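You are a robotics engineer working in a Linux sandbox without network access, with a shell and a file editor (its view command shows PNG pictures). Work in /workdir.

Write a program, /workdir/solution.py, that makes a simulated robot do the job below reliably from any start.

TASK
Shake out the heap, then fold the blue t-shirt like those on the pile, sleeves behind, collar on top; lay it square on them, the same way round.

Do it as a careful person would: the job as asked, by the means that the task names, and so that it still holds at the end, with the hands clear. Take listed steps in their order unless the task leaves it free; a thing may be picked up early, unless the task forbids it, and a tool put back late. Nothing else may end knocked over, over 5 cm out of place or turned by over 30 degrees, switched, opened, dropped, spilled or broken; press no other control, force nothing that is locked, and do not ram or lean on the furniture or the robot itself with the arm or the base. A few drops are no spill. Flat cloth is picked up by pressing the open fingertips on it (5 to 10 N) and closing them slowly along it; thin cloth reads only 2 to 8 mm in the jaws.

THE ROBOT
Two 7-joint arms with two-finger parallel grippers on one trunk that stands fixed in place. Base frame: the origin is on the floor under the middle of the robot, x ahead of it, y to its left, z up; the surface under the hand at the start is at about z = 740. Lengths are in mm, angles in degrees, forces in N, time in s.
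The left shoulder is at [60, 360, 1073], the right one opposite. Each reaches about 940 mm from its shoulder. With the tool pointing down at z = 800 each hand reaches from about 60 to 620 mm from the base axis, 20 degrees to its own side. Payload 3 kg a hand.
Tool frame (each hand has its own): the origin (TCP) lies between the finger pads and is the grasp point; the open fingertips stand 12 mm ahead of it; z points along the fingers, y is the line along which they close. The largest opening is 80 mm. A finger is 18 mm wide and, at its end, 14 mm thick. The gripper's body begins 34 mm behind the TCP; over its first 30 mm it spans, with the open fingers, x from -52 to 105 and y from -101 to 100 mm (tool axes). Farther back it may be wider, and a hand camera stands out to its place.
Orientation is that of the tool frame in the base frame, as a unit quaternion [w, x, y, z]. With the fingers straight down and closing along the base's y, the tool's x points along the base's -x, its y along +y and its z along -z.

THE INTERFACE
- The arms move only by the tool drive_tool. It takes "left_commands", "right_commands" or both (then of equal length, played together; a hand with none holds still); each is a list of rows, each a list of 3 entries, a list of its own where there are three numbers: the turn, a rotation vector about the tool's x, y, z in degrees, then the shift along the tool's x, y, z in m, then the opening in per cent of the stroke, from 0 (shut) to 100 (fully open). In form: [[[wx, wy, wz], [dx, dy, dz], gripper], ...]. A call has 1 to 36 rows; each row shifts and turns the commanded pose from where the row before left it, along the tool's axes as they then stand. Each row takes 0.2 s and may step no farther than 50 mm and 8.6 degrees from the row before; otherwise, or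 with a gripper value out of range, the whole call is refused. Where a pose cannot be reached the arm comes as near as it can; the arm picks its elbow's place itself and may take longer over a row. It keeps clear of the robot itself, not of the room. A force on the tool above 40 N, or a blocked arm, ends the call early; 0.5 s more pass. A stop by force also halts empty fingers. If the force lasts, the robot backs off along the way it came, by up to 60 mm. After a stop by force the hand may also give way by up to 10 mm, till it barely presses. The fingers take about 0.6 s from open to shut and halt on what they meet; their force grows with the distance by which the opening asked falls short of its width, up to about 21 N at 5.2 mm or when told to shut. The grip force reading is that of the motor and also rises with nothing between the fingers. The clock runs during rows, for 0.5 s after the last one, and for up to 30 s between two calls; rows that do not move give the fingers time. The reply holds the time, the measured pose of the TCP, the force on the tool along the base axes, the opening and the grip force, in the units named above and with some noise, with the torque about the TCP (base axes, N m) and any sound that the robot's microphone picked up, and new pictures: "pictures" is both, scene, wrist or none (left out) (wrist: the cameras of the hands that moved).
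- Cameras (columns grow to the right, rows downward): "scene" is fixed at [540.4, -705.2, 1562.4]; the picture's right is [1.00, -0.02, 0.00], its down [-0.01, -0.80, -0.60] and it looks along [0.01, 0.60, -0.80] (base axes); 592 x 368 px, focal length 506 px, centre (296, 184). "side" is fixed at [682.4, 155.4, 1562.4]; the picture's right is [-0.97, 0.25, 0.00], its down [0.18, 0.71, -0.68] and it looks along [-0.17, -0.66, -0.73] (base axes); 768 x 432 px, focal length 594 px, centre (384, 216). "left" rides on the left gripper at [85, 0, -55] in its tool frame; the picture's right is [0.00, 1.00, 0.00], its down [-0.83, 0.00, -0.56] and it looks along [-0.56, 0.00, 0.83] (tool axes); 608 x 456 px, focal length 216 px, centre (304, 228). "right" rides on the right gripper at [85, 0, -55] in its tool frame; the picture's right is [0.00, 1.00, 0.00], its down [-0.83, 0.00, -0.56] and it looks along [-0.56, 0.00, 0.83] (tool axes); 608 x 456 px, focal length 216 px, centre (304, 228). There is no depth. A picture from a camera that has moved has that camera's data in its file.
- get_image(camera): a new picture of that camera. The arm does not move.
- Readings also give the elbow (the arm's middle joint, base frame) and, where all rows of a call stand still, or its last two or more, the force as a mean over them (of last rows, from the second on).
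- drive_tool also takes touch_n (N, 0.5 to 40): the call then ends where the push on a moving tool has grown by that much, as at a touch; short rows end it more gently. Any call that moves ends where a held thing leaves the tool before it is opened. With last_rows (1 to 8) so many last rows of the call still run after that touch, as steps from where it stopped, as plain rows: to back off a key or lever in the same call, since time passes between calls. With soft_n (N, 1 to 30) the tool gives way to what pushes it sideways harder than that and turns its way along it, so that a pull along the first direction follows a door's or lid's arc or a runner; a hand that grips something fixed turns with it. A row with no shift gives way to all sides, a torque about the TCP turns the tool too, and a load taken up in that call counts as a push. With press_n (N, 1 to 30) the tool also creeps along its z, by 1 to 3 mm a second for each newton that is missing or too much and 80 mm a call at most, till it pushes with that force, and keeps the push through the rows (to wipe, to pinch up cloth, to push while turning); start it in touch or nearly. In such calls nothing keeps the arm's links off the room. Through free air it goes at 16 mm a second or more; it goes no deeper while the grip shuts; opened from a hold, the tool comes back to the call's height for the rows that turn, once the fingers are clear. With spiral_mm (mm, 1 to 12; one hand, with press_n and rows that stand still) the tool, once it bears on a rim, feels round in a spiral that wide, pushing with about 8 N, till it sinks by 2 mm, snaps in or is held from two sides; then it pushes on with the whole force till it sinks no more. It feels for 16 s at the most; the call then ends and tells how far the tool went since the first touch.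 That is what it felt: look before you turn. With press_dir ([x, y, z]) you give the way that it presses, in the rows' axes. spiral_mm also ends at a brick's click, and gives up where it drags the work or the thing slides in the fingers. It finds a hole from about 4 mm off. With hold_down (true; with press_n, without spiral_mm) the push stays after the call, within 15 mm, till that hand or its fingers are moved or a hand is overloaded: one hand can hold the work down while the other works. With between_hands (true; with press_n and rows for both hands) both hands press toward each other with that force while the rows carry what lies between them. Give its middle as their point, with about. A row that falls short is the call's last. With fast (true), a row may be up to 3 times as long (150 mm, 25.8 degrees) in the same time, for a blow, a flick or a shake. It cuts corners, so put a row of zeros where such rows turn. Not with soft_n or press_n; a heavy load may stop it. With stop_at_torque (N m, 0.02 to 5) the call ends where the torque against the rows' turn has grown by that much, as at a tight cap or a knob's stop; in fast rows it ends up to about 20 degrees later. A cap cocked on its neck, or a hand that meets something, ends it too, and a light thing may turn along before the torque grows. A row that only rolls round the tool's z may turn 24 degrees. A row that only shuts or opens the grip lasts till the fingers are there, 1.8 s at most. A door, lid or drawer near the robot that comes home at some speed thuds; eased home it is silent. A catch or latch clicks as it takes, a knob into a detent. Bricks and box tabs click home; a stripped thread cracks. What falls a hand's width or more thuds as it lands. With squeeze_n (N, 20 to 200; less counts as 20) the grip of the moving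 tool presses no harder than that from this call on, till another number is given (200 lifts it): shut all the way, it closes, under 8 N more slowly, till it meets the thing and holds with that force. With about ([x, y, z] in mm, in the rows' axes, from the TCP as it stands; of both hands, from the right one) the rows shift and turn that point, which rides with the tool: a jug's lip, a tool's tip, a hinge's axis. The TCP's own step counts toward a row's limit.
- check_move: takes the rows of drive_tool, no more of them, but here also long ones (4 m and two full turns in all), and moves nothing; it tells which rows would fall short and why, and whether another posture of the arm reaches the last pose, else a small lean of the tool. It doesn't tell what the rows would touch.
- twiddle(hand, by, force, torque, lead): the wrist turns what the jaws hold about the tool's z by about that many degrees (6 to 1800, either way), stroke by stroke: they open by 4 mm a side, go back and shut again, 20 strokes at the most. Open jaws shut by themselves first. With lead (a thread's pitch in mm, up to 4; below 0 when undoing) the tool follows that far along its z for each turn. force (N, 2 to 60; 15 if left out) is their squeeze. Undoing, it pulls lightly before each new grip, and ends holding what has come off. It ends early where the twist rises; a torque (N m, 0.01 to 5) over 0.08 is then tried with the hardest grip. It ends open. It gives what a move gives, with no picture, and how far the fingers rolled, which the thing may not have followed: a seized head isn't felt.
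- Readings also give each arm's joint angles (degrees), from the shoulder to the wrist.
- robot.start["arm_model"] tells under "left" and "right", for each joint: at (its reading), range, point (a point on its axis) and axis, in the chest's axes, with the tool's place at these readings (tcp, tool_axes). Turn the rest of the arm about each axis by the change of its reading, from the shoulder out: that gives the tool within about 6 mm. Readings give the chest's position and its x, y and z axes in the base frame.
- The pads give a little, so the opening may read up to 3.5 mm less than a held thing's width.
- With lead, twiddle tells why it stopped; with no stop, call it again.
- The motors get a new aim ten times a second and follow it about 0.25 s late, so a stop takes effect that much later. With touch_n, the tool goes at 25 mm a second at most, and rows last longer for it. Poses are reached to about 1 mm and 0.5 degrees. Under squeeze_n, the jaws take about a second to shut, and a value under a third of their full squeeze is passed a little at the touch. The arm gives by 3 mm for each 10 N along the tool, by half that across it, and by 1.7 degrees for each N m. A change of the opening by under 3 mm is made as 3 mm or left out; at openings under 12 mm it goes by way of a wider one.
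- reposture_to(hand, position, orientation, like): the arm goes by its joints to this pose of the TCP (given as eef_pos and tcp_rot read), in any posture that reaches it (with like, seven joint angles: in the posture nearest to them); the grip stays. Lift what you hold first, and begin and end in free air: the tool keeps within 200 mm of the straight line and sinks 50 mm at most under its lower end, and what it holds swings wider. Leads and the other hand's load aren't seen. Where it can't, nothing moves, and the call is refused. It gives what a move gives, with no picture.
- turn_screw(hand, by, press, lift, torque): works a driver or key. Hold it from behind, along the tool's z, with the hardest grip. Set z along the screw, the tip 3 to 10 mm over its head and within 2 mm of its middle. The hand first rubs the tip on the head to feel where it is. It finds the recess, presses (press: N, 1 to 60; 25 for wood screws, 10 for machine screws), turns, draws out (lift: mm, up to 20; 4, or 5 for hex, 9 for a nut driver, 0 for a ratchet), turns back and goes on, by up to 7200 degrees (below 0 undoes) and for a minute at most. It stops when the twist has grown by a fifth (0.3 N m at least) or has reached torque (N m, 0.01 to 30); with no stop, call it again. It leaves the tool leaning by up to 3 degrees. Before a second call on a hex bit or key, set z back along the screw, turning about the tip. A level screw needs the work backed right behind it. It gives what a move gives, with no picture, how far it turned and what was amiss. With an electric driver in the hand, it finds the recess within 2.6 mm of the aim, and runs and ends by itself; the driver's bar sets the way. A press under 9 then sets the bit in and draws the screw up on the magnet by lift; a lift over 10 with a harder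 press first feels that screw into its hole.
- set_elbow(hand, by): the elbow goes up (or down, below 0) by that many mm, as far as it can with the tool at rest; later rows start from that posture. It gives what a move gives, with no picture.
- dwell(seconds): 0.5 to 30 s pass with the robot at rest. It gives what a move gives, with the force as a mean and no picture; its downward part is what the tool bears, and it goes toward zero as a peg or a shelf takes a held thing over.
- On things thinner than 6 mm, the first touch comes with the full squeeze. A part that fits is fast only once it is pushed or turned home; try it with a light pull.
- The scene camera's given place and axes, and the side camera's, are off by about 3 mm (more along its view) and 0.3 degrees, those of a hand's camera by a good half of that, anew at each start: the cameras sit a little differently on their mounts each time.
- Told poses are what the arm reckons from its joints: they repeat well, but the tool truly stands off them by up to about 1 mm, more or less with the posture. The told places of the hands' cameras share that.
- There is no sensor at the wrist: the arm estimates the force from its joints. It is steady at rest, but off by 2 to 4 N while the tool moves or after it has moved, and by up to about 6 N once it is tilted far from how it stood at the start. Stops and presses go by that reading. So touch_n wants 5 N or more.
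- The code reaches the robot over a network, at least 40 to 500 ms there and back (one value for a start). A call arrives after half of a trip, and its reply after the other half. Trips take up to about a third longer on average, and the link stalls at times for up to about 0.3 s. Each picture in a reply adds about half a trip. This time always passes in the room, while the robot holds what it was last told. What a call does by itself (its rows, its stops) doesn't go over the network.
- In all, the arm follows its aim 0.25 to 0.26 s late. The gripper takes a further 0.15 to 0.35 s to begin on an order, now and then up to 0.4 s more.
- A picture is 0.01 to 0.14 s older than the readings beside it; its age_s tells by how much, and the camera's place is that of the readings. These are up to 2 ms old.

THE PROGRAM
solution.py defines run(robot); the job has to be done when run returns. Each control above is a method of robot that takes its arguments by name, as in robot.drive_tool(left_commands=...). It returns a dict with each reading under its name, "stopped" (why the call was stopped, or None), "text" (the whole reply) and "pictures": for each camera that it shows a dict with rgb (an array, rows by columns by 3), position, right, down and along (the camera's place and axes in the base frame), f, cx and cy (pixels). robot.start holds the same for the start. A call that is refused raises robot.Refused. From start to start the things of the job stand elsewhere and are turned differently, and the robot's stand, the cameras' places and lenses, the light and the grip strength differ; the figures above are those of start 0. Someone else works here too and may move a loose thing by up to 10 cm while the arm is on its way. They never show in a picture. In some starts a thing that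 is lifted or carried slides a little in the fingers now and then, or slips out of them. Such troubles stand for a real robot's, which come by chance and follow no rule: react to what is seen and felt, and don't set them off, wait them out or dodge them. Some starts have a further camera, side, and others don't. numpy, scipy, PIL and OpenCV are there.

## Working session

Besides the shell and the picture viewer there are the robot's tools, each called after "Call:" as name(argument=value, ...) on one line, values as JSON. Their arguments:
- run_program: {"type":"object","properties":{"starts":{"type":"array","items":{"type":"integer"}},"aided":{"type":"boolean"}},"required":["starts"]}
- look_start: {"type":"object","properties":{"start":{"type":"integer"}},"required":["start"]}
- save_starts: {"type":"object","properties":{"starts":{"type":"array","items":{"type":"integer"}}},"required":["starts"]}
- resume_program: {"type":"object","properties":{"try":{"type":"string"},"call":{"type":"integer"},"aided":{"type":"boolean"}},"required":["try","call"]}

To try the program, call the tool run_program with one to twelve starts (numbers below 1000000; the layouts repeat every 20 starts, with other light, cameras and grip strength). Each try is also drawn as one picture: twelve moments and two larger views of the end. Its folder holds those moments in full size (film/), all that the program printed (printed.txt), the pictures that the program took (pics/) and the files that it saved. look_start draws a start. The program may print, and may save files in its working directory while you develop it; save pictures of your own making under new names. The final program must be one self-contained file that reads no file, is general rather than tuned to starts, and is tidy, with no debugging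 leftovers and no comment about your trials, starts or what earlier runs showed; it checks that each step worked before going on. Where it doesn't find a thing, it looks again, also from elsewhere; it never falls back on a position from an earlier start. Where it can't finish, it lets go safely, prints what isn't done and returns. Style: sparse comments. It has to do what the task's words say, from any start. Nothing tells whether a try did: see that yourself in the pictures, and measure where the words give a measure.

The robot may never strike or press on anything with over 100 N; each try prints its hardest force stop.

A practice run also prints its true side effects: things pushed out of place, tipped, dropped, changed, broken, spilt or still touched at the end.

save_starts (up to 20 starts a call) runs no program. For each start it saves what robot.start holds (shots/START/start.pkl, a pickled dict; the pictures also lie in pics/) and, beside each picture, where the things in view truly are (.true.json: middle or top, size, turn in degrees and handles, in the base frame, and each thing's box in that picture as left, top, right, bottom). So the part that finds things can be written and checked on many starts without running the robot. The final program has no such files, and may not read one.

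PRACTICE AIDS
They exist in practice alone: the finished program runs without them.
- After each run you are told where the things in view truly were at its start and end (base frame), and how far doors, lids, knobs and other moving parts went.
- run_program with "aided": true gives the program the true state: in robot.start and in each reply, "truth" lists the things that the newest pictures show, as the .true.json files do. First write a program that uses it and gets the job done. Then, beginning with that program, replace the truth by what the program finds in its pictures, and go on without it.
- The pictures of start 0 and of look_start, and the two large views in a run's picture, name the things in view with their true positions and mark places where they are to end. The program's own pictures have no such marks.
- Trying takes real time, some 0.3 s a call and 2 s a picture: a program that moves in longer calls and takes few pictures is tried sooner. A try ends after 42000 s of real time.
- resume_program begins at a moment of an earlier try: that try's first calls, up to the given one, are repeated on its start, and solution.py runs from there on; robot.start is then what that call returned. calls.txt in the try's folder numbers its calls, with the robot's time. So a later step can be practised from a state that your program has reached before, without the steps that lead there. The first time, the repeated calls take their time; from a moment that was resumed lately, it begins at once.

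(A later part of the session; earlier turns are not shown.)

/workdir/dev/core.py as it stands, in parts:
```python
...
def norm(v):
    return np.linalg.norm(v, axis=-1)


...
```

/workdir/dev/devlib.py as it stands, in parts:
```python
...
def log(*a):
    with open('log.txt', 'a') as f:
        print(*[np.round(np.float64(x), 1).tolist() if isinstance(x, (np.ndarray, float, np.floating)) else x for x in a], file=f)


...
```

```bash
cd /workdir && cat dev/lib.py; cat dev/snaps.py; ls runs/011_start272 runs/011_start272/film; ls runs/011_start272/pics | tail -12
```

```text
exec(''.join(open(f'/workdir/dev/{n}.py').read() for n in ('core','see','devlib')))
import glob,sys
def crop(im,x0,x1,y0,y1,sc=1):
    a,b=to_px(vec(x1,y1)).astype(int),to_px(vec(x0,y0)).astype(int)
    return cv2.resize(im[a[1]:b[1],a[0]:b[0]],None,fx=sc,fy=sc,interpolation=cv2.INTER_CUBIC if sc>1 else cv2.INTER_AREA)
def tile(ims,cols,out='/workdir/view/a.png'):
    ims=list(ims)
    while len(ims)%cols: ims.append(ims[0]*0)
    cv2.imwrite(out,np.vstack([np.hstack(ims[i:i+cols]) for i in range(0,len(ims),cols)]))
def label(im,t): cv2.putText(im,t,(3,13),0,.45,(0,0,255),1); return im
def runs(r): return sorted(glob.glob(f'/workdir/runs/{r}_start*'),key=lambda d:int(d.split('start')[-1]))
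"""snaps.py RUN [starts] [-k pattern] : one row per start with its m*.png"""
exec(open('/workdir/dev/lib.py').read())
a=sys.argv[1:]; pat=''; sc=.5; box=(200,780,-620,120); cols=0
if '-k' in a: i=a.index('-k'); pat=a[i+1]; del a[i:i+2]
if '-s' in a: i=a.index('-s'); sc=float(a[i+1]); del a[i:i+2]
if '-c' in a: i=a.index('-c'); cols=int(a[i+1]); del a[i:i+2]
if '-b' in a: i=a.index('-b'); box=eval(a[i+1]); del a[i:i+2]
import re
rows=[]
for d in runs(a[0]):
    n=d.split('start')[-1]
    if a[1:] and n not in a[1:]: continue
    rows.append([label(crop(cv2.imread(f),*box,sc),n+' '+os.path.basename(f)[1:-4]) for f in sorted(glob.glob(d+'/m*.png')) if re.search(pat,os.path.basename(f))])
rows=[r for r in rows if r]
if cols: tile([i for r in rows for i in r],cols)
else:
    n=max(map(len,rows)); tile([i for r in rows for i in r+[r[0]*0]*(n-len(r))],n)
runs/011_start272:
calls.txt
film
film.png
log.txt
m01_layout.png
m02_heap.png
m03_dragged.png
m04_layout.png
m05_layout.png
m06_flat.png
m07_side.png
m08_side.png
m09_side.png
m10_side.png
m11_strip.png
m12_half.png
m13_end.png
pics
printed.txt
solution.py

runs/011_start272/film:
00_0s.png
01_24s.png
02_46s.png
03_69s.png
04_87s.png
05_109s.png
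06_124s.png
07_151s.png
08_183s.png
09_216s.png
10_256s.png
11_303s.png
114_left.json
114_left.png
114_right.json
114_right.png
122_left.json
122_left.png
122_right.json
122_right.png
127_left.json
127_left.png
127_right.json
127_right.png
```

View /workdir/runs/011_start272/film.png

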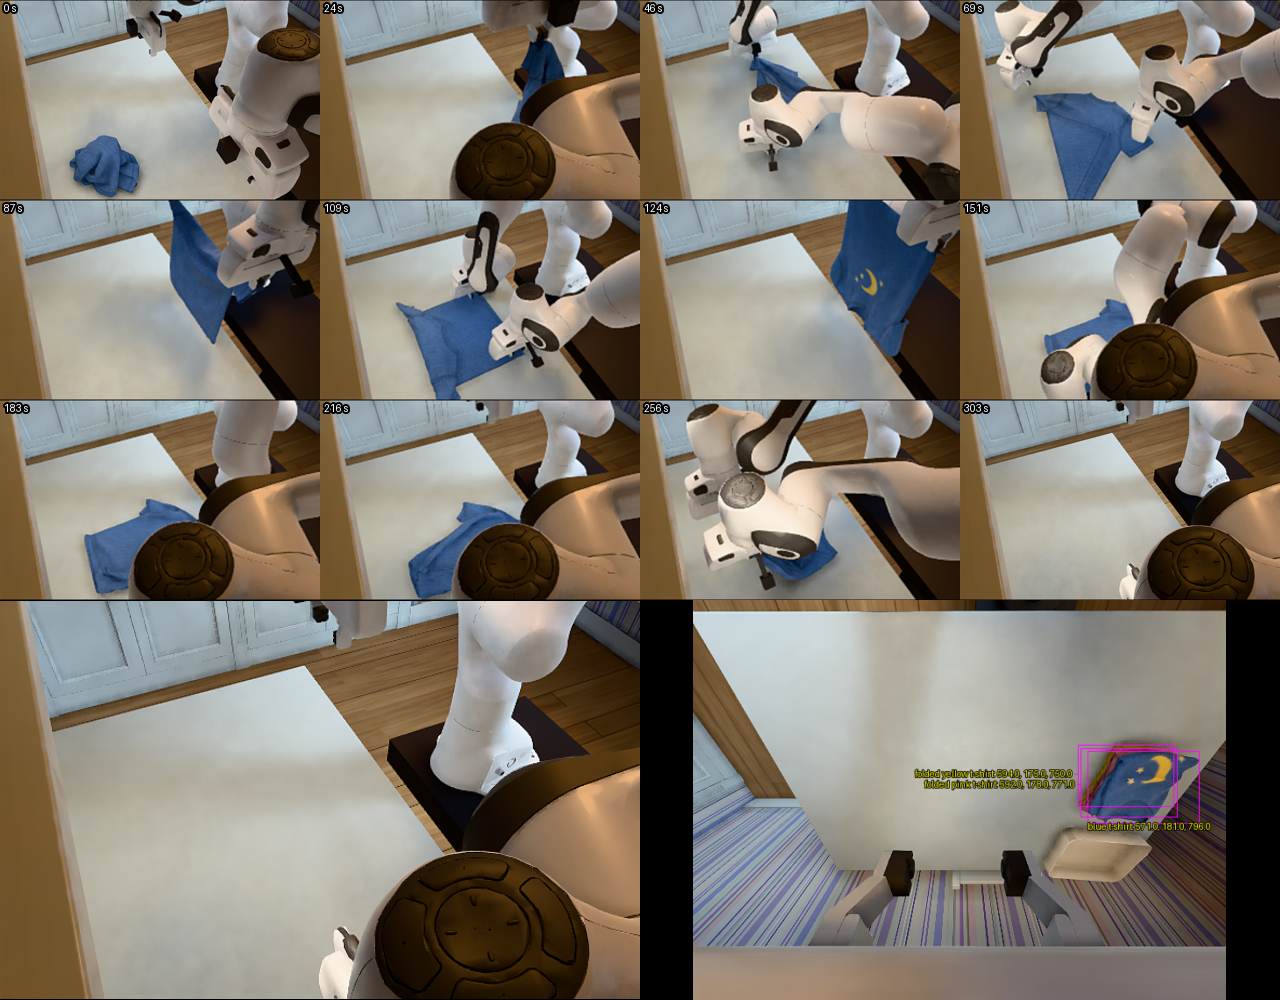

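```bash
cd /workdir && python3 dev/snaps.py 011 -k 'end' -s 2 -c 4 -b '(440,770,-40,320)'
```

```text
(no output)
```

View /workdir/view/a.png

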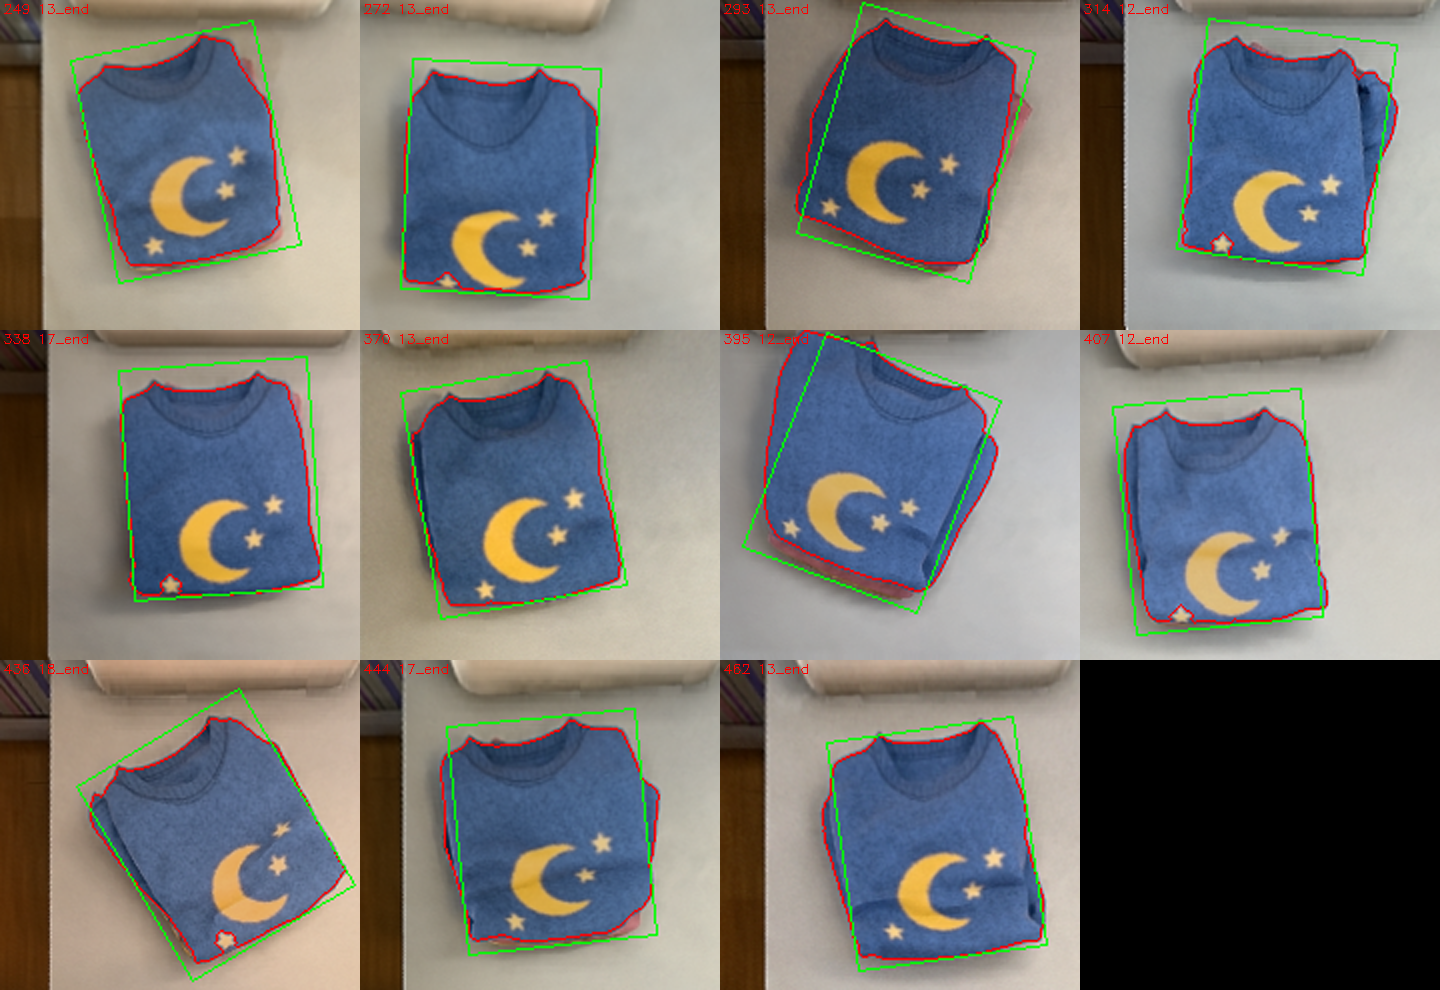

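```bash
cd /workdir && python3 dev/snaps.py 011 -k 'strip' -s 1.6 -c 6 -b '(250,750,-380,-80)'; cp view/a.png view/b.png; python3 dev/snaps.py 011 -k 'half' -s 1.8 -c 6 -b '(310,600,-360,-80)'
```

```text
(no output)
```

View /workdir/view/b.png

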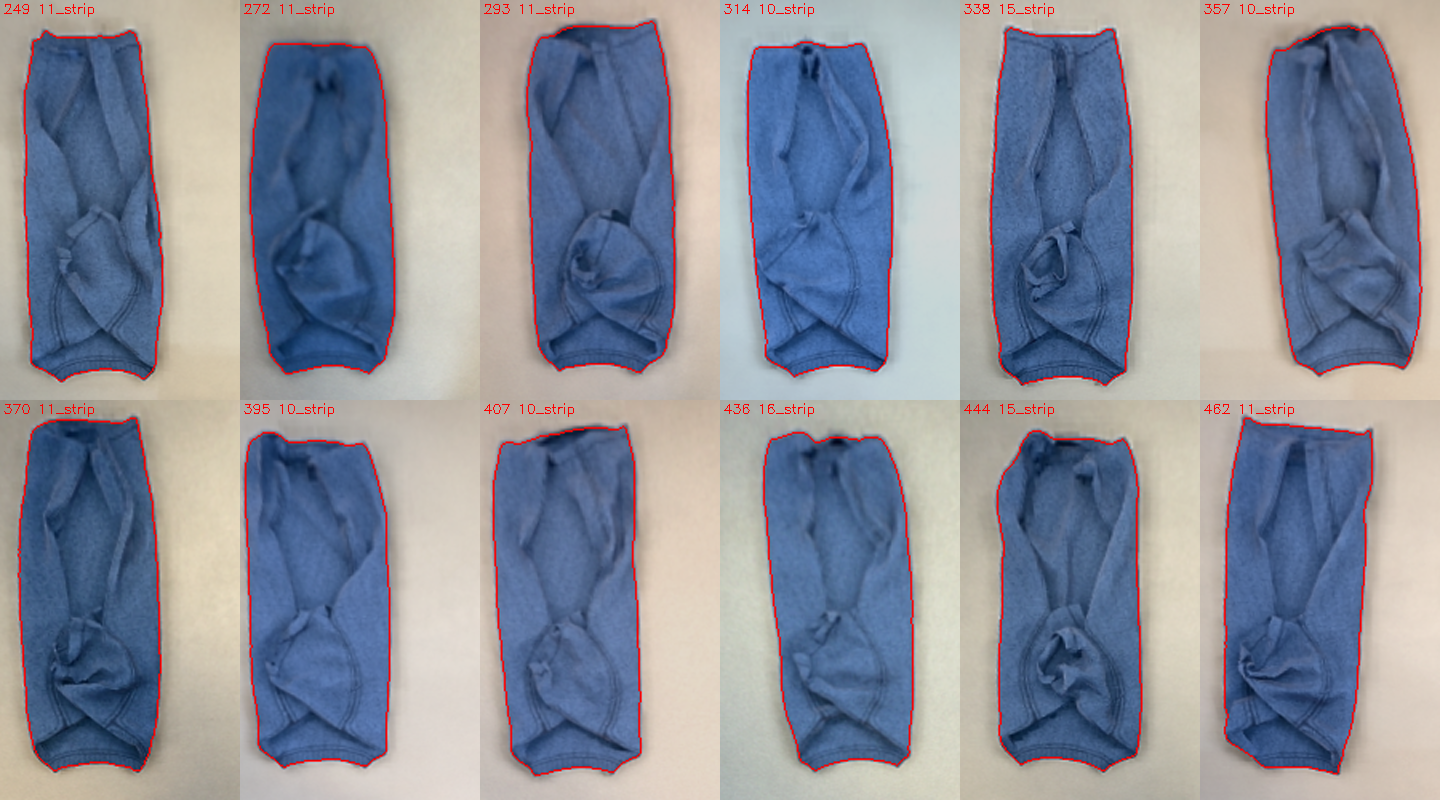

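View /workdir/view/a.png

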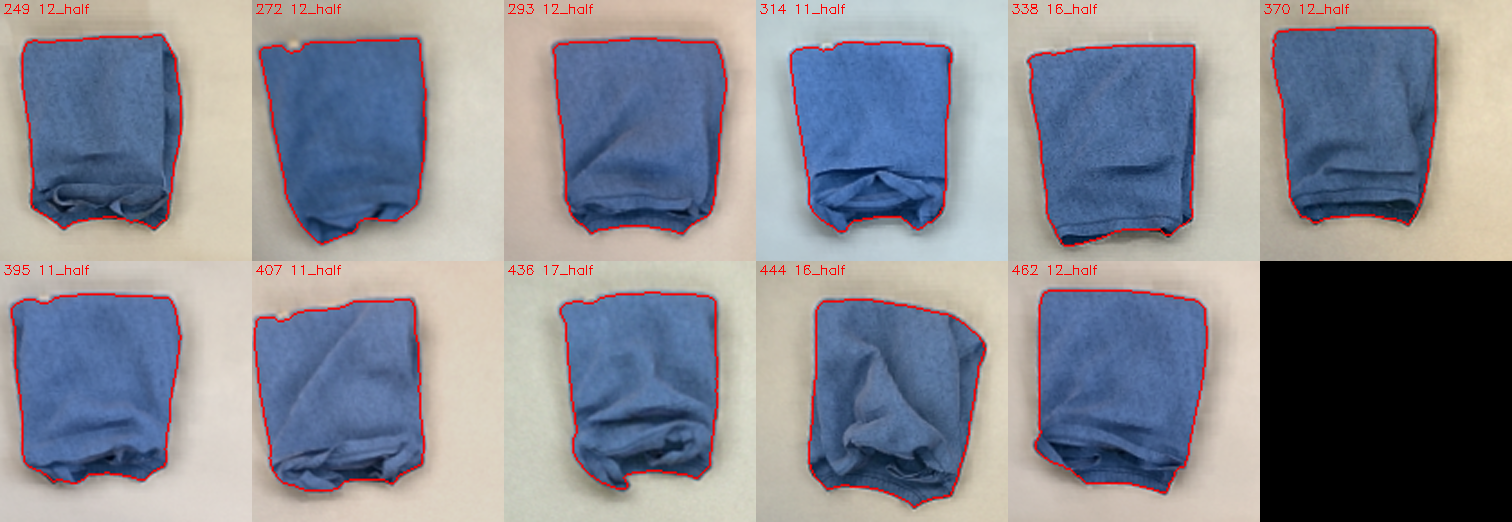

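```bash
cd /workdir && for s in 395 444 272 338; do echo == $s; awk '/^box/{c++} c>=1' runs/011_start$s/log.txt | cut -c1-230 | grep -v TEXT | grep -E 'truth|box|neck|pile|end' ; done; echo; awk '/^box/{c++} c>=2' runs/011_start395/log.txt | cut -c1-250
```

```text
== 395
box [502.2, -177.7] 1.9 [420.0, 173.6] 1.9
  #   truth [[[659, -150, 766], [649, -164, 748], [404, -126, 754], [421, -233, 755]], [298, -185, 742], 778]
  #   truth [[[665, -154, 762], [649, -164, 748], [404, -126, 754], [421, -233, 755]], [298, -185, 742], 774]
  #   truth [[[665, -154, 762], [649, -164, 748], [404, -126, 754], [421, -233, 755]], [298, -185, 742], 773]
  #   truth [[[679, -157, 770], [659, -162, 750], [413, -127, 754], [430, -233, 755]], [306, -187, 742], 781]
  #   truth [[[616, -156, 966], [622, -166, 922], [469, -128, 754], [483, -234, 755]], [362, -187, 742], 979]
neck -148.0 -4.5 -210.0
  #   truth [[[385, -175, 784], [393, -189, 749], [466, -126, 749], [482, -234, 752]], [362, -187, 742], 797]
  #   truth [[[366, -177, 753], [386, -192, 751], [467, -126, 751], [483, -234, 752]], [362, -187, 742], 788]
box [458.9, -185.1] -1.4 [211.1, 170.1] 10.1
  #   truth [[[361, -176, 755], [385, -192, 750], [467, -126, 750], [483, -234, 752]], [362, -187, 742], 788]
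  #   truth [[[359, -174, 756], [385, -192, 750], [468, -126, 750], [483, -234, 751]], [362, -187, 742], 787]
  #   truth [[[358, -174, 756], [385, -192, 750], [468, -126, 750], [484, -234, 751]], [362, -187, 742], 787]
  #   truth [[[358, -161, 758], [390, -196, 755], [476, -126, 751], [490, -235, 752]], [369, -185, 742], 786]
  #   truth [[[459, -118, 814], [465, -227, 846], [479, -132, 925], [485, -225, 918]], [504, -187, 822], 1042]
  #   truth [[[633, 239, 812], [601, 126, 836], [650, 215, 922], [622, 140, 900]], [652, 159, 822], 1041]
pile again None None None
  #   truth [[[748, 207, 797], [728, 79, 818], [769, 167, 901], [739, 97, 876]], [768, 114, 802], 1026]
  #   truth [[[732, 242, 777], [667, 69, 793], [657, 201, 799], [689, 148, 788]], [728, 127, 783], 818]
  #   truth [[[736, 241, 776], [668, 67, 791], [661, 199, 798], [690, 148, 787]], [728, 126, 783], 819]
end [[8.0, 28.9], [-15.3, 18.0]] [11.9, 31.0] 83.7 489 [-43.0, 25.1]
MISHAP Mishap the shirt does not lie square on the pile
== 444
box [500.0, -215.7] 0.6 [424.9, 173.3] 2.7
  #   truth [[[662, -190, 774], [650, -220, 754], [409, -200, 765], [419, -260, 747]], [300, -206, 742], 785]
  #   truth [[[662, -192, 771], [650, -220, 754], [410, -200, 765], [419, -260, 747]], [300, -206, 742], 785]
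  #   truth [[[662, -192, 771], [650, -220, 755], [410, -200, 765], [419, -260, 747]], [300, -206, 742], 785]
  #   truth [[[664, -187, 775], [659, -220, 756], [424, -204, 767], [428, -262, 747]], [307, -209, 742], 785]
  #   truth [[[617, -187, 940], [634, -227, 924], [464, -213, 766], [462, -273, 748]], [347, -209, 742], 961]
neck -168.4 -8.3 -212.4
  #   truth [[[376, -165, 750], [379, -221, 768], [444, -219, 767], [456, -275, 746]], [346, -206, 742], 805]
  #   truth [[[376, -164, 749], [370, -225, 768], [448, -217, 765], [456, -275, 746]], [346, -206, 742], 806]
box [443.0, -231.2] -7.4 [222.2, 177.2] 9.1
  #   truth [[[376, -164, 749], [372, -227, 771], [449, -218, 766], [456, -275, 746]], [346, -206, 742], 806]
  #   truth [[[377, -162, 748], [372, -227, 771], [449, -218, 766], [456, -275, 745]], [347, -205, 742], 806]
  #   truth [[[377, -162, 748], [372, -228, 772], [449, -219, 766], [456, -275, 745]], [347, -205, 742], 806]
  #   truth [[[377, -162, 748], [373, -228, 773], [450, -219, 766], [456, -275, 745]], [347, -205, 742], 806]
  #   truth [[[386, -162, 748], [384, -239, 779], [460, -222, 768], [464, -277, 746]], [356, -205, 742], 805]
  #   truth [[[451, -139, 857], [426, -262, 864], [443, -210, 933], [472, -272, 952]], [470, -220, 837], 1054]
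  #   truth [[[571, 219, 854], [567, 95, 862], [573, 149, 930], [615, 93, 949]], [604, 147, 836], 1054]
pile again [0.0, -1.1] -0.8 [229.1, 185.7]
  #   truth [[[723, 228, 830], [707, 113, 843], [713, 163, 907], [762, 111, 933]], [757, 161, 818], 1038]
  #   truth [[[666, 226, 786], [645, 80, 783], [611, 143, 786], [593, 96, 812]], [688, 158, 783], 819]
  #   truth [[[667, 227, 784], [646, 80, 783], [611, 143, 786], [601, 98, 815]], [690, 157, 783], 821]
end [[-5.9, 13.5], [-6.3, 15.6]] [20.2, 14.5] 83.3 496 [-50.4, 19.1]
MISHAP Mishap the shirt does not lie square on the pile
== 272
box [490.0, -181.7] 2.6 [417.0, 170.7] 4.5
  #   truth [[[664, -198, 746], [634, -189, 753], [410, -145, 752], [437, -214, 752]], [289, -190, 742], 777]
  #   truth [[[665, -198, 746], [635, -189, 754], [411, -146, 752], [437, -215, 752]], [289, -190, 742], 777]
  #   truth [[[665, -198, 745], [635, -189, 754], [411, -146, 752], [437, -215, 752]], [289, -190, 742], 777]
  #   truth [[[672, -197, 748], [645, -189, 757], [424, -149, 752], [450, -218, 752]], [300, -193, 742], 778]
  #   truth [[[621, -192, 942], [598, -183, 935], [485, -146, 752], [506, -214, 758]], [362, -187, 742], 974]
neck -140.3 -3.1 -208.5
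  #   truth [[[393, -202, 761], [382, -187, 749], [477, -145, 751], [506, -213, 751]], [361, -186, 742], 791]
  #   truth [[[344, -196, 762], [377, -189, 747], [478, -145, 751], [506, -213, 751]], [361, -186, 742], 786]
box [445.1, -189.2] 4.7 [224.4, 163.7] 11.5
  #   truth [[[344, -196, 762], [378, -188, 747], [478, -145, 750], [506, -213, 749]], [361, -186, 742], 785]
  #   truth [[[345, -195, 761], [378, -188, 747], [478, -145, 750], [506, -212, 747]], [362, -186, 742], 785]
  #   truth [[[345, -195, 761], [378, -188, 747], [478, -145, 750], [506, -212, 747]], [362, -185, 742], 785]
  #   truth [[[355, -195, 756], [384, -188, 746], [484, -145, 750], [512, -211, 748]], [369, -185, 742], 781]
  #   truth [[[448, -169, 836], [444, -217, 855], [466, -143, 961], [474, -213, 993]], [474, -176, 849], 1058]
  #   truth [[[579, 200, 838], [570, 155, 854], [595, 223, 962], [596, 152, 994]], [605, 191, 850], 1061]
pile again [0.9, -2.3] -0.1 [229.7, 187.7]
  #   truth [[[737, 193, 815], [728, 142, 833], [744, 212, 939], [745, 143, 975]], [765, 180, 833], 1040]
  #   truth [[[687, 215, 799], [677, 142, 785], [581, 224, 799], [544, 156, 796]], [680, 192, 803], 827]
  #   truth [[[685, 213, 792], [678, 141, 784], [582, 224, 799], [547, 156, 798]], [684, 191, 797], 824]
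end [[-5.8, 2.8], [-1.2, -0.4]] [8.1, 3.8] 89.0 537 [-70.4, 18.4]
== 338
box [493.0, -207.0] 0.0 [446.1, 173.9] 2.1
  #   truth [[[694, -203, 750], [681, -202, 765], [393, -177, 768], [403, -259, 747]], [283, -207, 742], 778]
  #   truth [[[694, -203, 750], [683, -205, 765], [393, -177, 768], [403, -259, 747]], [283, -207, 742], 778]
  #   truth [[[695, -203, 751], [683, -205, 765], [393, -177, 768], [403, -259, 747]], [283, -207, 742], 778]
  #   truth [[[706, -199, 751], [701, -213, 764], [411, -178, 768], [419, -260, 747]], [299, -206, 742], 778]
  #   truth [[[639, -202, 964], [631, -214, 967], [463, -172, 769], [474, -253, 747]], [352, -203, 742], 969]
neck -151.0 5.0 -223.0
  #   truth [[[371, -197, 785], [377, -213, 785], [452, -167, 761], [473, -252, 747]], [351, -203, 742], 785]
  #   truth [[[350, -204, 746], [354, -209, 744], [454, -167, 762], [473, -252, 747]], [352, -203, 741], 778]
box [440.5, -200.7] 3.3 [219.1, 170.6] 7.9
  #   truth [[[350, -204, 746], [354, -209, 744], [454, -167, 762], [473, -252, 746]], [352, -203, 741], 778]
  #   truth [[[350, -204, 746], [354, -209, 744], [454, -167, 762], [473, -252, 745]], [352, -203, 741], 778]
  #   truth [[[351, -204, 746], [354, -209, 744], [454, -167, 762], [473, -252, 745]], [352, -203, 741], 778]
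  #   truth [[[360, -206, 746], [363, -213, 744], [461, -168, 762], [480, -253, 746]], [360, -207, 741], 777]
  #   truth [[[448, -184, 848], [450, -211, 856], [450, -165, 950], [474, -251, 958]], [474, -198, 836], 1056]
  #   truth [[[610, 118, 847], [613, 88, 857], [611, 135, 949], [636, 49, 958]], [640, 102, 838], 1058]
pile again [2.8, -0.3] -0.3 [229.5, 186.4]
  #   truth [[[741, 117, 832], [749, 105, 845], [739, 138, 929], [772, 61, 942]], [780, 105, 820], 1043]
  #   truth [[[697, 138, 786], [684, 82, 790], [608, 134, 790], [616, 55, 808]], [711, 112, 783], 826]
  #   truth [[[698, 139, 786], [687, 84, 789], [608, 134, 791], [621, 56, 808]], [715, 114, 783], 817]
end [[-14.6, 4.4], [1.6, -0.2]] [11.9, 3.6] 88.5 580 [-63.7, 19.7]

box [458.9, -185.1] -1.4 [211.1, 170.1] 10.1
  #74 [221.6 real 1732] n=15 l [551, -120, 863, -91, 0, -12] err [0, -1, 1] gap 39.6 j3 17 F [0, 0, 0] | r [546, -251, 863, 89, 0, 12] err [-1, 1, 1] gap 40.3 j3 55 F [1, -1, 1]  
shift 10.7
shift 5.0
  #reposture right [-47.9, 23.0, 55.2, 138.8, -15.1, 27.6, -70.6] [12.7, 20.0, 0.0, 120.0, 0.0, 40.0, -76.3]
  #reposture right [-3.2, 12.8, 14.2, 138.7, 17.9, 28.2, -94.1] 223.8
  #76 [225.4 real 1744] n=5 l [551, -119, 767, -91, -5, -10] err [0, 0, 0] gap 39.6 j3 17 F [0, 1, 0] | r [548, -251, 766, 88, -5, 10] err [0, 0, 0] gap 40.3 j3 12 F [2, 0, 2]  
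  #   truth [[[361, -176, 755], [385, -192, 750], [467, -126, 750], [483, -234, 752]], [362, -187, 742], 788]
  #77 [226.8 real 1769] n=4 l [551, -121, 760, -91, -5, -10] err [0, -2, -7] gap 39.6 j3 16 F [1, 2, 5] | r [547, -250, 762, 88, -5, 10] err [0, 1, -5] gap 40.3 j3 12 F [1, -1, 4] {'press_n': 8} 
  #   truth [[[359, -174, 756], [385, -192, 750], [468, -126, 750], [483, -234, 751]], [362, -187, 742], 787]
  #78 [228.2 real 1797] n=4 l [551, -121, 759, -91, -5, -10] err [0, 0, 0] gap 39.8 j3 17 F [0, 2, 7] | r [548, -250, 760, 88, -5, 10] err [0, 0, -2] gap 40.6 j3 12 F [0, -2, 8] {'press_n': 8} 
  #   truth [[[358, -174, 756], [385, -192, 750], [468, -126, 750], [484, -234, 751]], [362, -187, 742], 787]
  #79 [230.3 real 1846] n=5 l [551, -123, 760, -91, -5, -10] err [0, -2, 0] gap 3.1 j3 17 F [1, -1, 8] | r [548, -250, 761, 89, -5, 10] err [0, 1, 1] gap 5.7 j3 12 F [2, -1, 9]  
  #   truth [[[358, -161, 758], [390, -196, 755], [476, -126, 751], [490, -235, 752]], [369, -185, 742], 786]
  #80 [233.3 real 1894] n=12 l [480, -117, 1036, -91, 0, -12] err [-1, 1, -5] gap 2.9 j3 24 F [1, 0, -2] | r [477, -251, 1038, 89, 0, 12] err [0, -1, -3] gap 5.3 j3 16 F [2, 0, 0]  
  #   truth [[[459, -118, 814], [465, -227, 846], [479, -132, 925], [485, -225, 918]], [504, -187, 822], 1042]
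  #81 [236.9 real 1942] n=15 l [651, 230, 1036, -111, 9, -15] err [-1, 0, 0] gap 2.9 j3 10 F [0, -1, -1] | r [602, 107, 1037, 68, 3, 9] err [-2, 0, 1] gap 4.9 j3 27 F [2, -1, 0]  
  #   truth [[[633, 239, 812], [601, 126, 836], [650, 215, 922], [622, 140, 900]], [652, 159, 822], 1041]
pile again None None None
  #82 [239.0 real 1972] n=7 l [774, 182, 1017, -111, -12, -21] err [0, -1, 1] gap 2.7 j3 11 F [-1, -1, -2] | r [726, 60, 1017, 69, -3, 24] err [0, 0, 1] gap 4.9 j3 31 F [2, -2, 1]  
  #   truth [[[748, 207, 797], [728, 79, 818], [769, 167, 901], [739, 97, 876]], [768, 114, 802], 1026]
  #83 [242.6 real 2028] n=15 l [570, 261, 813, -111, -3, -9] err [-1, -1, 1] gap 2.7 j3 8 F [1, 0, -2] | r [524, 138, 813, 69, 3, 9] err [0, -1, 1] gap 4.9 j3 21 F [3, 0, 2]  
  #   truth [[[732, 242, 777], [667, 69, 793], [657, 201, 799], [689, 148, 788]], [728, 127, 783], 818]
  #84 [245.8 real 2072] n=10 l [570, 261, 923, -111, -3, -9] err [0, 0, 0] gap 50.1 j3 8 F [-1, -1, -2] | r [523, 138, 923, 69, 3, 9] err [0, 1, 0] gap 50.1 j3 26 F [2, -1, 1]  
  #   truth [[[736, 241, 776], [668, 67, 791], [661, 199, 798], [690, 148, 787]], [728, 126, 783], 819]
  #85 [249.8 real 2075] n=17 l [604, 168, 1080, 0, 0, 0] err [-1, -1, 0] gap 50.1 j3 7 F [2, 0, -2] | r [400, -300, 1181, 0, 0, 0] err [0, 0, 1] gap 50.1 j3 9 F [1, -1, 1]  
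end [[8.0, 28.9], [-15.3, 18.0]] [11.9, 31.0] 83.7 489 [-43.0, 25.1]
MISHAP Mishap the shirt does not lie square on the pile
```

```bash
cd /workdir && cat > dev/t_hem.py <<'E'
"""t_hem.py RUN: true hem corners (left of the strip's axis, height) at the stages of the last attempt"""
import sys,glob,re,numpy as np
for d in sorted(glob.glob(f'/workdir/runs/{sys.argv[1]}_start*'),key=lambda d:int(d.split('start')[-1])):
    L=[l.strip() for l in open(d+'/log.txt')]
    tr=None;ev=[]
    for l in L:
        if l.startswith('#   truth'): tr=eval(l[9:])
        elif l.startswith(('sleeve','box','neck','pile again','end','flat')): ev.append((l,tr))
    fl=[i for i,(l,t) in enumerate(ev) if l.startswith('sleeve 1')]
    if not fl: continue
    ev=ev[fl[-1]:]
    b=[l for l,t in ev if l.startswith('box')]
    if not b: continue
    m=re.match(r'box (\[.*?\]) (\S+)',b[0]); o=np.array(eval(m[1])); a=np.radians(float(m[2])); n=np.array([-np.sin(a),np.cos(a)])
    first=int((np.array(ev[0][1][0][1][:2])-o)@n>(np.array(ev[0][1][0][0][:2])-o)@n)
    out=[]
    for l,t in ev:
        c=np.array(t[0]); c=c[[first,1-first]]
        if l.startswith(('pile','end')): out.append(f'{l[:4]} d={np.linalg.norm(c[0,:2]-c[1,:2]):.0f}'+(f' top {t[-1]}' if l[0]=='e' else ''))
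        else: out.append(f'{l[:8] if l[0]=="s" else l[:3]} '+' '.join(f'{(p[:2]-o)@n:.0f}/{p[2]-740}' for p in c))
    print(d.split('start')[-1],'V%d'%(int(d.split('start')[-1])//20%12),' | '.join(out))
E
python3 dev/t_hem.py 011; grep -B6 -A2 'stopped in row' runs/011_start436/log.txt | cut -c1-330 | grep -v truth | head -14; grep -B2 'would meet' runs/011_start357/log.txt | cut -c1-520 | grep -v truth
```

```text
249 V0 sleeve 1 -7/14 -155/8 | sleeve - -10/10 -21/21 | box -11/10 -26/19 | nec -13/216 -31/232 | box -4/18 -26/5 | pile d=82 | end  d=91 top 823
272 V1 sleeve 1 -35/6 -166/12 | sleeve - -23/5 -17/15 | box -24/6 -13/13 | nec -16/202 -6/195 | box -8/22 -2/7 | pile d=46 | end  d=72 top 824
293 V2 sleeve 1 12/6 -135/17 | sleeve - 9/6 -13/7 | box 9/5 -11/8 | nec 16/189 -20/204 | box 16/24 -10/7 | pile d=102 | end  d=147 top 824
314 V3 sleeve 1 -9/6 -159/26 | sleeve - 4/11 -10/30 | box 4/10 5/20 | nec 14/222 -1/208 | box 23/6 -26/4 | pile d=97 | end  d=126 top 822
338 V4 sleeve 1 29/18 -137/21 | sleeve - 5/12 -6/23 | box 5/11 4/25 | nec 5/224 -7/227 | box 3/6 -2/4 | pile d=30 | end  d=56 top 817
357 V5 sleeve 1 -18/11 -169/27 | sleeve - -3/8 -16/33 | box -3/6 4/31 | nec 1/181 1/198
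370 V6 sleeve 1 -12/19 -143/21 | sleeve - -6/8 -25/16 | box -6/6 -18/24 | nec 3/206 -4/209 | box 17/6 -28/9 | pile d=81 | end  d=114 top 829
395 V7 sleeve 1 -4/27 -165/13 | sleeve - 32/35 -5/31 | box 31/32 10/8 | nec 18/226 8/182 | box 5/13 -10/11 | pile d=117 | end  d=187 top 819
407 V8 sleeve 1 2/15 -134/13 | sleeve - 2/7 -22/16 | box 2/7 -22/17 | nec 4/209 -34/231 | box 12/17 -31/25 | pile d=95 | end  d=121 top 822
436 V9 sleeve 1 -18/22 -159/28 | sleeve - 18/12 -2/18 | box 18/12 5/13 | nec 29/224 4/198 | box 21/18 2/19 | pile d=93 | end  d=129 top 822
444 V10 sleeve 1 -4/38 -150/13 | sleeve - 15/37 -12/23 | box 15/37 -7/14 | nec 27/200 -13/184 | box 53/9 -8/28 | pile d=124 | end  d=148 top 821
462 V11 sleeve 1 10/24 -144/12 | sleeve - 1/10 -24/7 | box -1/11 -26/7 | nec 5/212 -29/215 | box 11/24 -28/12 | pile d=105 | end  d=146 top 820
shift 3.0
  #51 [152.9 real 1353] n=5 l [408, -175, 760, -57, 0, 0] err [0, 0, 1] gap 36.2 j3 10 F [0, -2, 0] | r [651, -557, 760, 122, 0, 0] err [0, 0, 1] gap 35.9 j3 -30 F [-1, 0, 0]  
  #52 [154.3 real 1366] n=4 l [408, -175, 755, -57, 0, 0] err [0, 0, -5] gap 36.2 j3 10 F [-1, -1, 8] | r [651, -556, 752, 122, 0, 0] err [1, 0, -8] gap 36.1 j3 -30 F [-3, 1, 9] {'press_n': 8} 
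  #53 [155.7 real 1380] n=4 l [408, -175, 755, -57, 0, 0] err [0, 0, 0] gap 36.2 j3 10 F [-1, -1, 8] | r [651, -556, 752, 122, 0, 0] err [0, 0, 0] gap 36.1 j3 -30 F [-3, 0, 7] {'press_n': 8} 
  #54 [156.7 real 1393] n=5 l [409, -176, 755, -57, 0, 0] err [0, -1, 1] gap 7.4 j3 10 F [0, -2, 3] | r [652, -557, 752, 122, 0, 0] err [0, 0, 0] gap 3.8 j3 -30 F [-1, 1, 0]  stopped in row 1 (right hand): the force on the tool passed its limit at 40 N (the readings are from after the stop); the commanded pose is now the measure
     TEXT ['stopped in row 1 (right hand): the force on the tool passed its limit at 40 N (the readings are from after the stop); the commanded pose is now the measured one']
MISHAP Mishap the move was stopped: stopped in row 1 (right hand): the force on the tool passed its limit at 40 N (the readings are from after the stop); the commanded pose is now the measured one
  #55 [164.1 real 1458] n=10 l [408, -175, 865, -57, 0, 0] err [0, 1, 0] gap 50.4 j3 13 F [0, -2, 1] | r [651, -557, 865, 123, 0, 0] err [0, 0, 0] gap 50.5 j3 -38 F [0, 0, -2]  
  #69 [226.4 real 1833] n=15 l [353, -197, 793, -83, 6, -9] err [0, -1, -94] gap 49.9 j3 7 F [1, 1, 1] | r [365, -329, 817, 97, -6, 9] err [0, 0, -71] gap 49.9 j3 42 F [-2, 0, -1]  
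     TEXT ['left hand out of reach, approached as far as the arm can: row 12 (row 12: the arm would meet the other arm; short by 24.0 mm and 0.0 degrees)', [[54.3, 36.2, 7.0, 115.7, -15.4, 18.3, -9.7], [-35.4, -0.3, 42.5, 167.3, 30.4, 20.2, -119.0]]]
  #70 [227.3 real 1837] n=5 l [353, -197, 795, -83, 6, -9] err [0, -1, -92] gap 49.9 j3 7 F [0, 0, 0] | r [365, -328, 824, 97, -6, 9] err [0, 0, -63] gap 49.9 j3 43 F [-1, 0, -1]  
     TEXT ['left hand out of reach, approached as far as the arm can: row 1 (row 1: the arm would meet the other arm; short by 8.0 mm and 0.0 degrees)', [[54.3, 35.9, 7.1, 115.8, -15.3, 18.5, -9.8], [-34.8, -2.9, 42.6, 167.5, 32.4, 22.6, -120.0]]]
```

```bash
cd /workdir && python3 dev/snaps.py 011 395 444 272 338 249 314 -k 'side|strip' -s 1.0 -b '(250,750,-480,80)'
```

```text
(no output)
```

View /workdir/view/a.png

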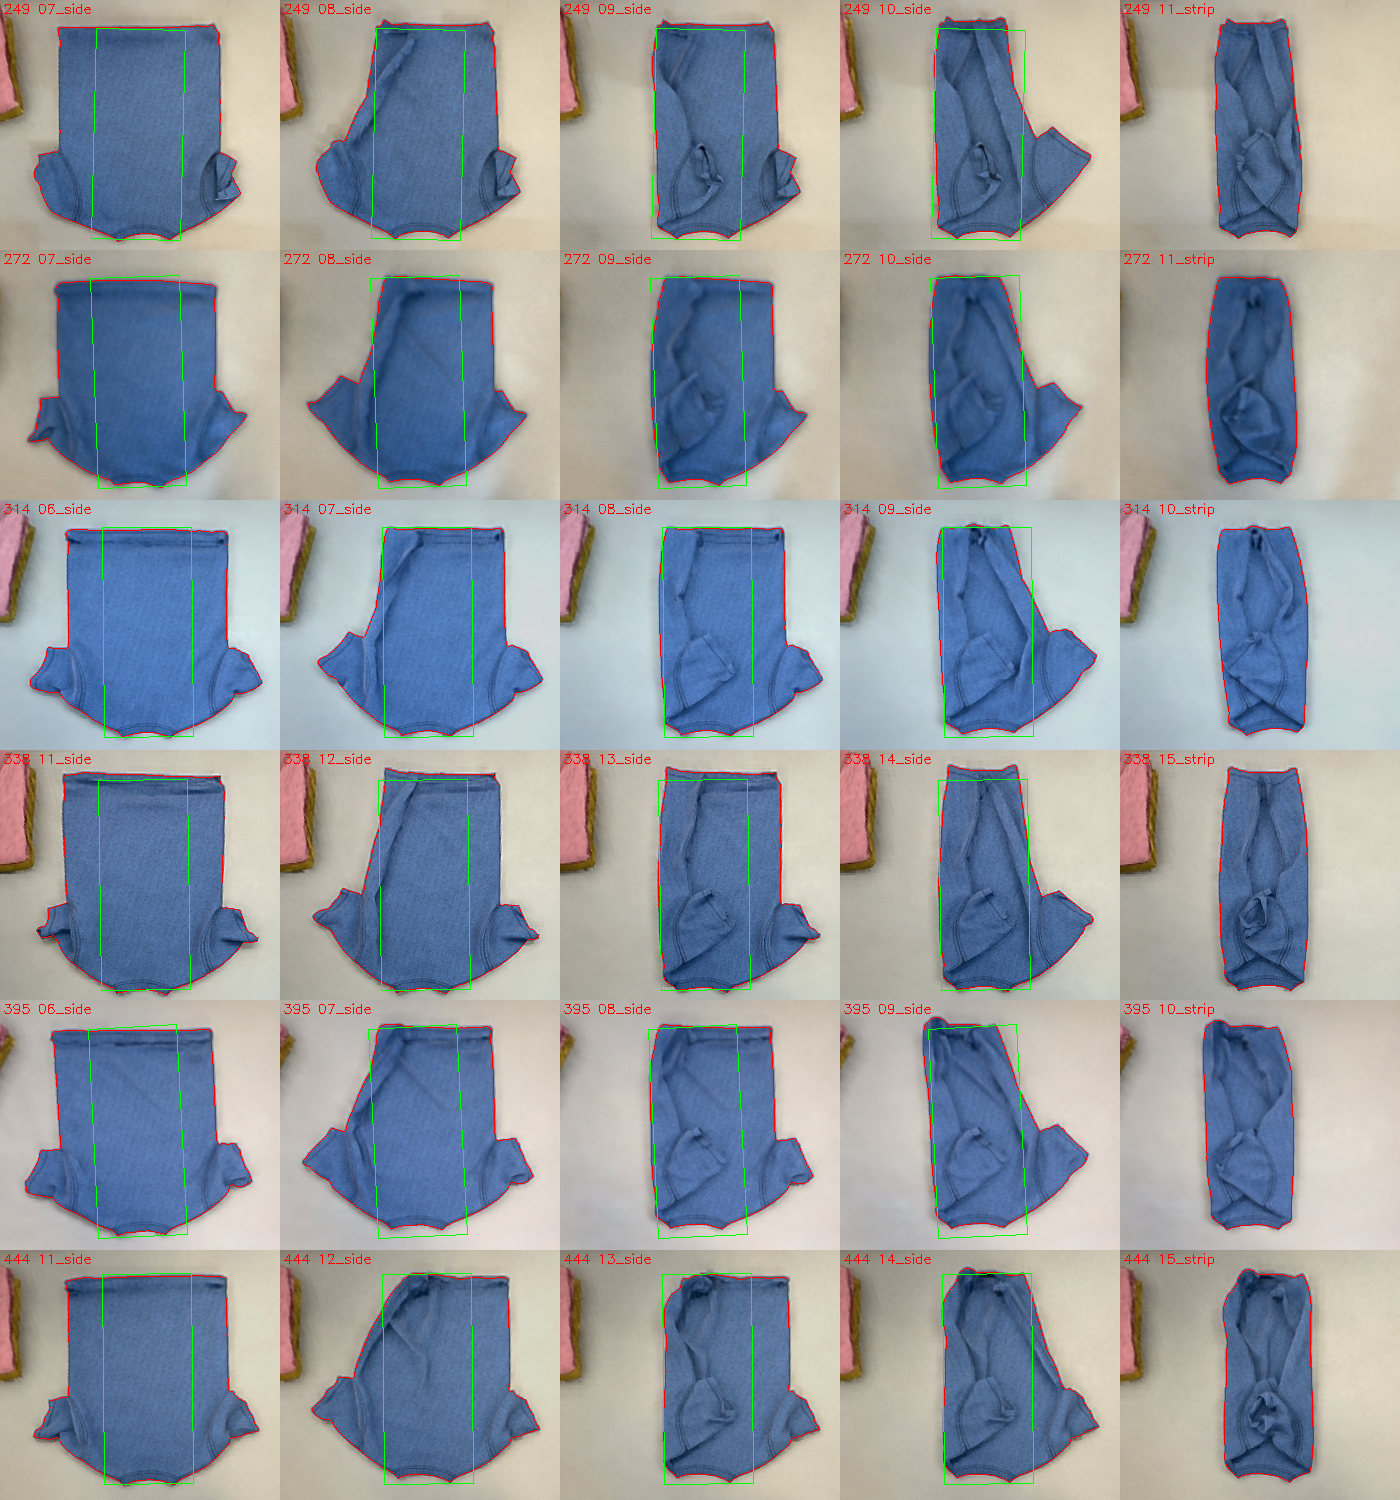

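```bash
cd /workdir && python3 - <<'E'
import glob,re
for d in sorted(glob.glob('runs/011_start*')):
    L=[l.strip() for l in open(d+'/log.txt')]
    ib=[i for i,l in enumerate(L) if l.startswith('box')]
    out=[]
    for i in ib[-2:]:
        for j in range(i,len(L)):
            g=re.findall(r'(\d+), -?\d+, -?\d+, -?\d+\] err \S+ \S+ \S+ gap ([\d.]+)',L[j])
            if g and all(float(x[1])<20 for x in g):
                k=[m for m in range(j+1,len(L)) if re.match(r'#\d',L[m])][0]
                g2=re.findall(r'gap ([\d.]+)',L[k])
                out.append(f"z {[int(x[0])-752 for x in g]} gap {[float(x[1]) for x in g]} then {g2}");break
    print(d[-3:],' || '.join(out))
E
ls runs/011_start395/pics | tail -14; python3 - <<'E'
import cv2,glob,numpy as np
ims=[]
for s in (395,444,338,293):
    fs=sorted(glob.glob(f'/workdir/runs/011_start{s}/pics/*_left.png'))
    l=fs[-2]; r=l.replace('left','right')
    ims.append(np.hstack([cv2.imread(f)[120:456,100:508] for f in (l,r)]))
cv2.imwrite('/workdir/view/a.png',np.vstack([np.hstack(ims[:2]),np.hstack(ims[2:])]))
E
```

```text
249 z [4, 3] gap [4.1, 6.1] then ['4.1', '6.1'] || z [9, 12] gap [8.1, 7.0] then ['7.5', '6.4']
272 z [4, 6] gap [9.0, 4.9] then ['8.7', '4.6'] || z [8, 9] gap [7.8, 9.3] then ['7.2', '7.8']
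293 z [7, 3] gap [4.2, 6.1] then ['3.5', '2.6'] || z [9, 10] gap [9.0, 8.0] then ['7.0', '7.0']
314 z [5, 5] gap [8.4, 6.2] then ['7.7', '6.2'] || z [8, 10] gap [8.4, 7.9] then ['7.4', '5.8']
338 z [5, 4] gap [3.2, 4.6] then ['3.2', '4.3'] || z [10, 8] gap [7.5, 7.2] then ['6.7', '6.4']
357 z [5, 5] gap [1.9, 3.2] then ['1.9', '2.9']
370 z [4, 4] gap [2.7, 3.2] then ['2.7', '3.2'] || z [10, 9] gap [6.5, 5.8] then ['5.8', '5.6']
395 z [5, 8] gap [5.9, 3.5] then ['5.6', '3.4'] || z [8, 9] gap [3.1, 5.7] then ['2.9', '5.3']
407 z [7, 4] gap [5.0, 3.6] then ['4.8', '3.6'] || z [10, 8] gap [8.4, 8.4] then ['8.0', '8.0']
436 z [6, 5] gap [5.2, 4.1] then ['4.9', '4.0'] || z [9, 10] gap [6.1, 6.4] then ['5.8', '5.8']
444 z [9, 6] gap [1.4, 4.1] then ['1.4', '4.1'] || z [9, 8] gap [6.0, 4.5] then ['5.6', '4.3']
462 z [7, 4] gap [6.4, 3.6] then ['3.2', '3.4'] || z [9, 10] gap [6.0, 5.5] then ['5.3', '5.2']
099_right.json
099_right.png
100_left.json
100_left.png
100_right.json
100_right.png
108_left.json
108_left.png
108_right.json
108_right.png
113_left.json
113_left.png
113_right.json
113_right.png
```

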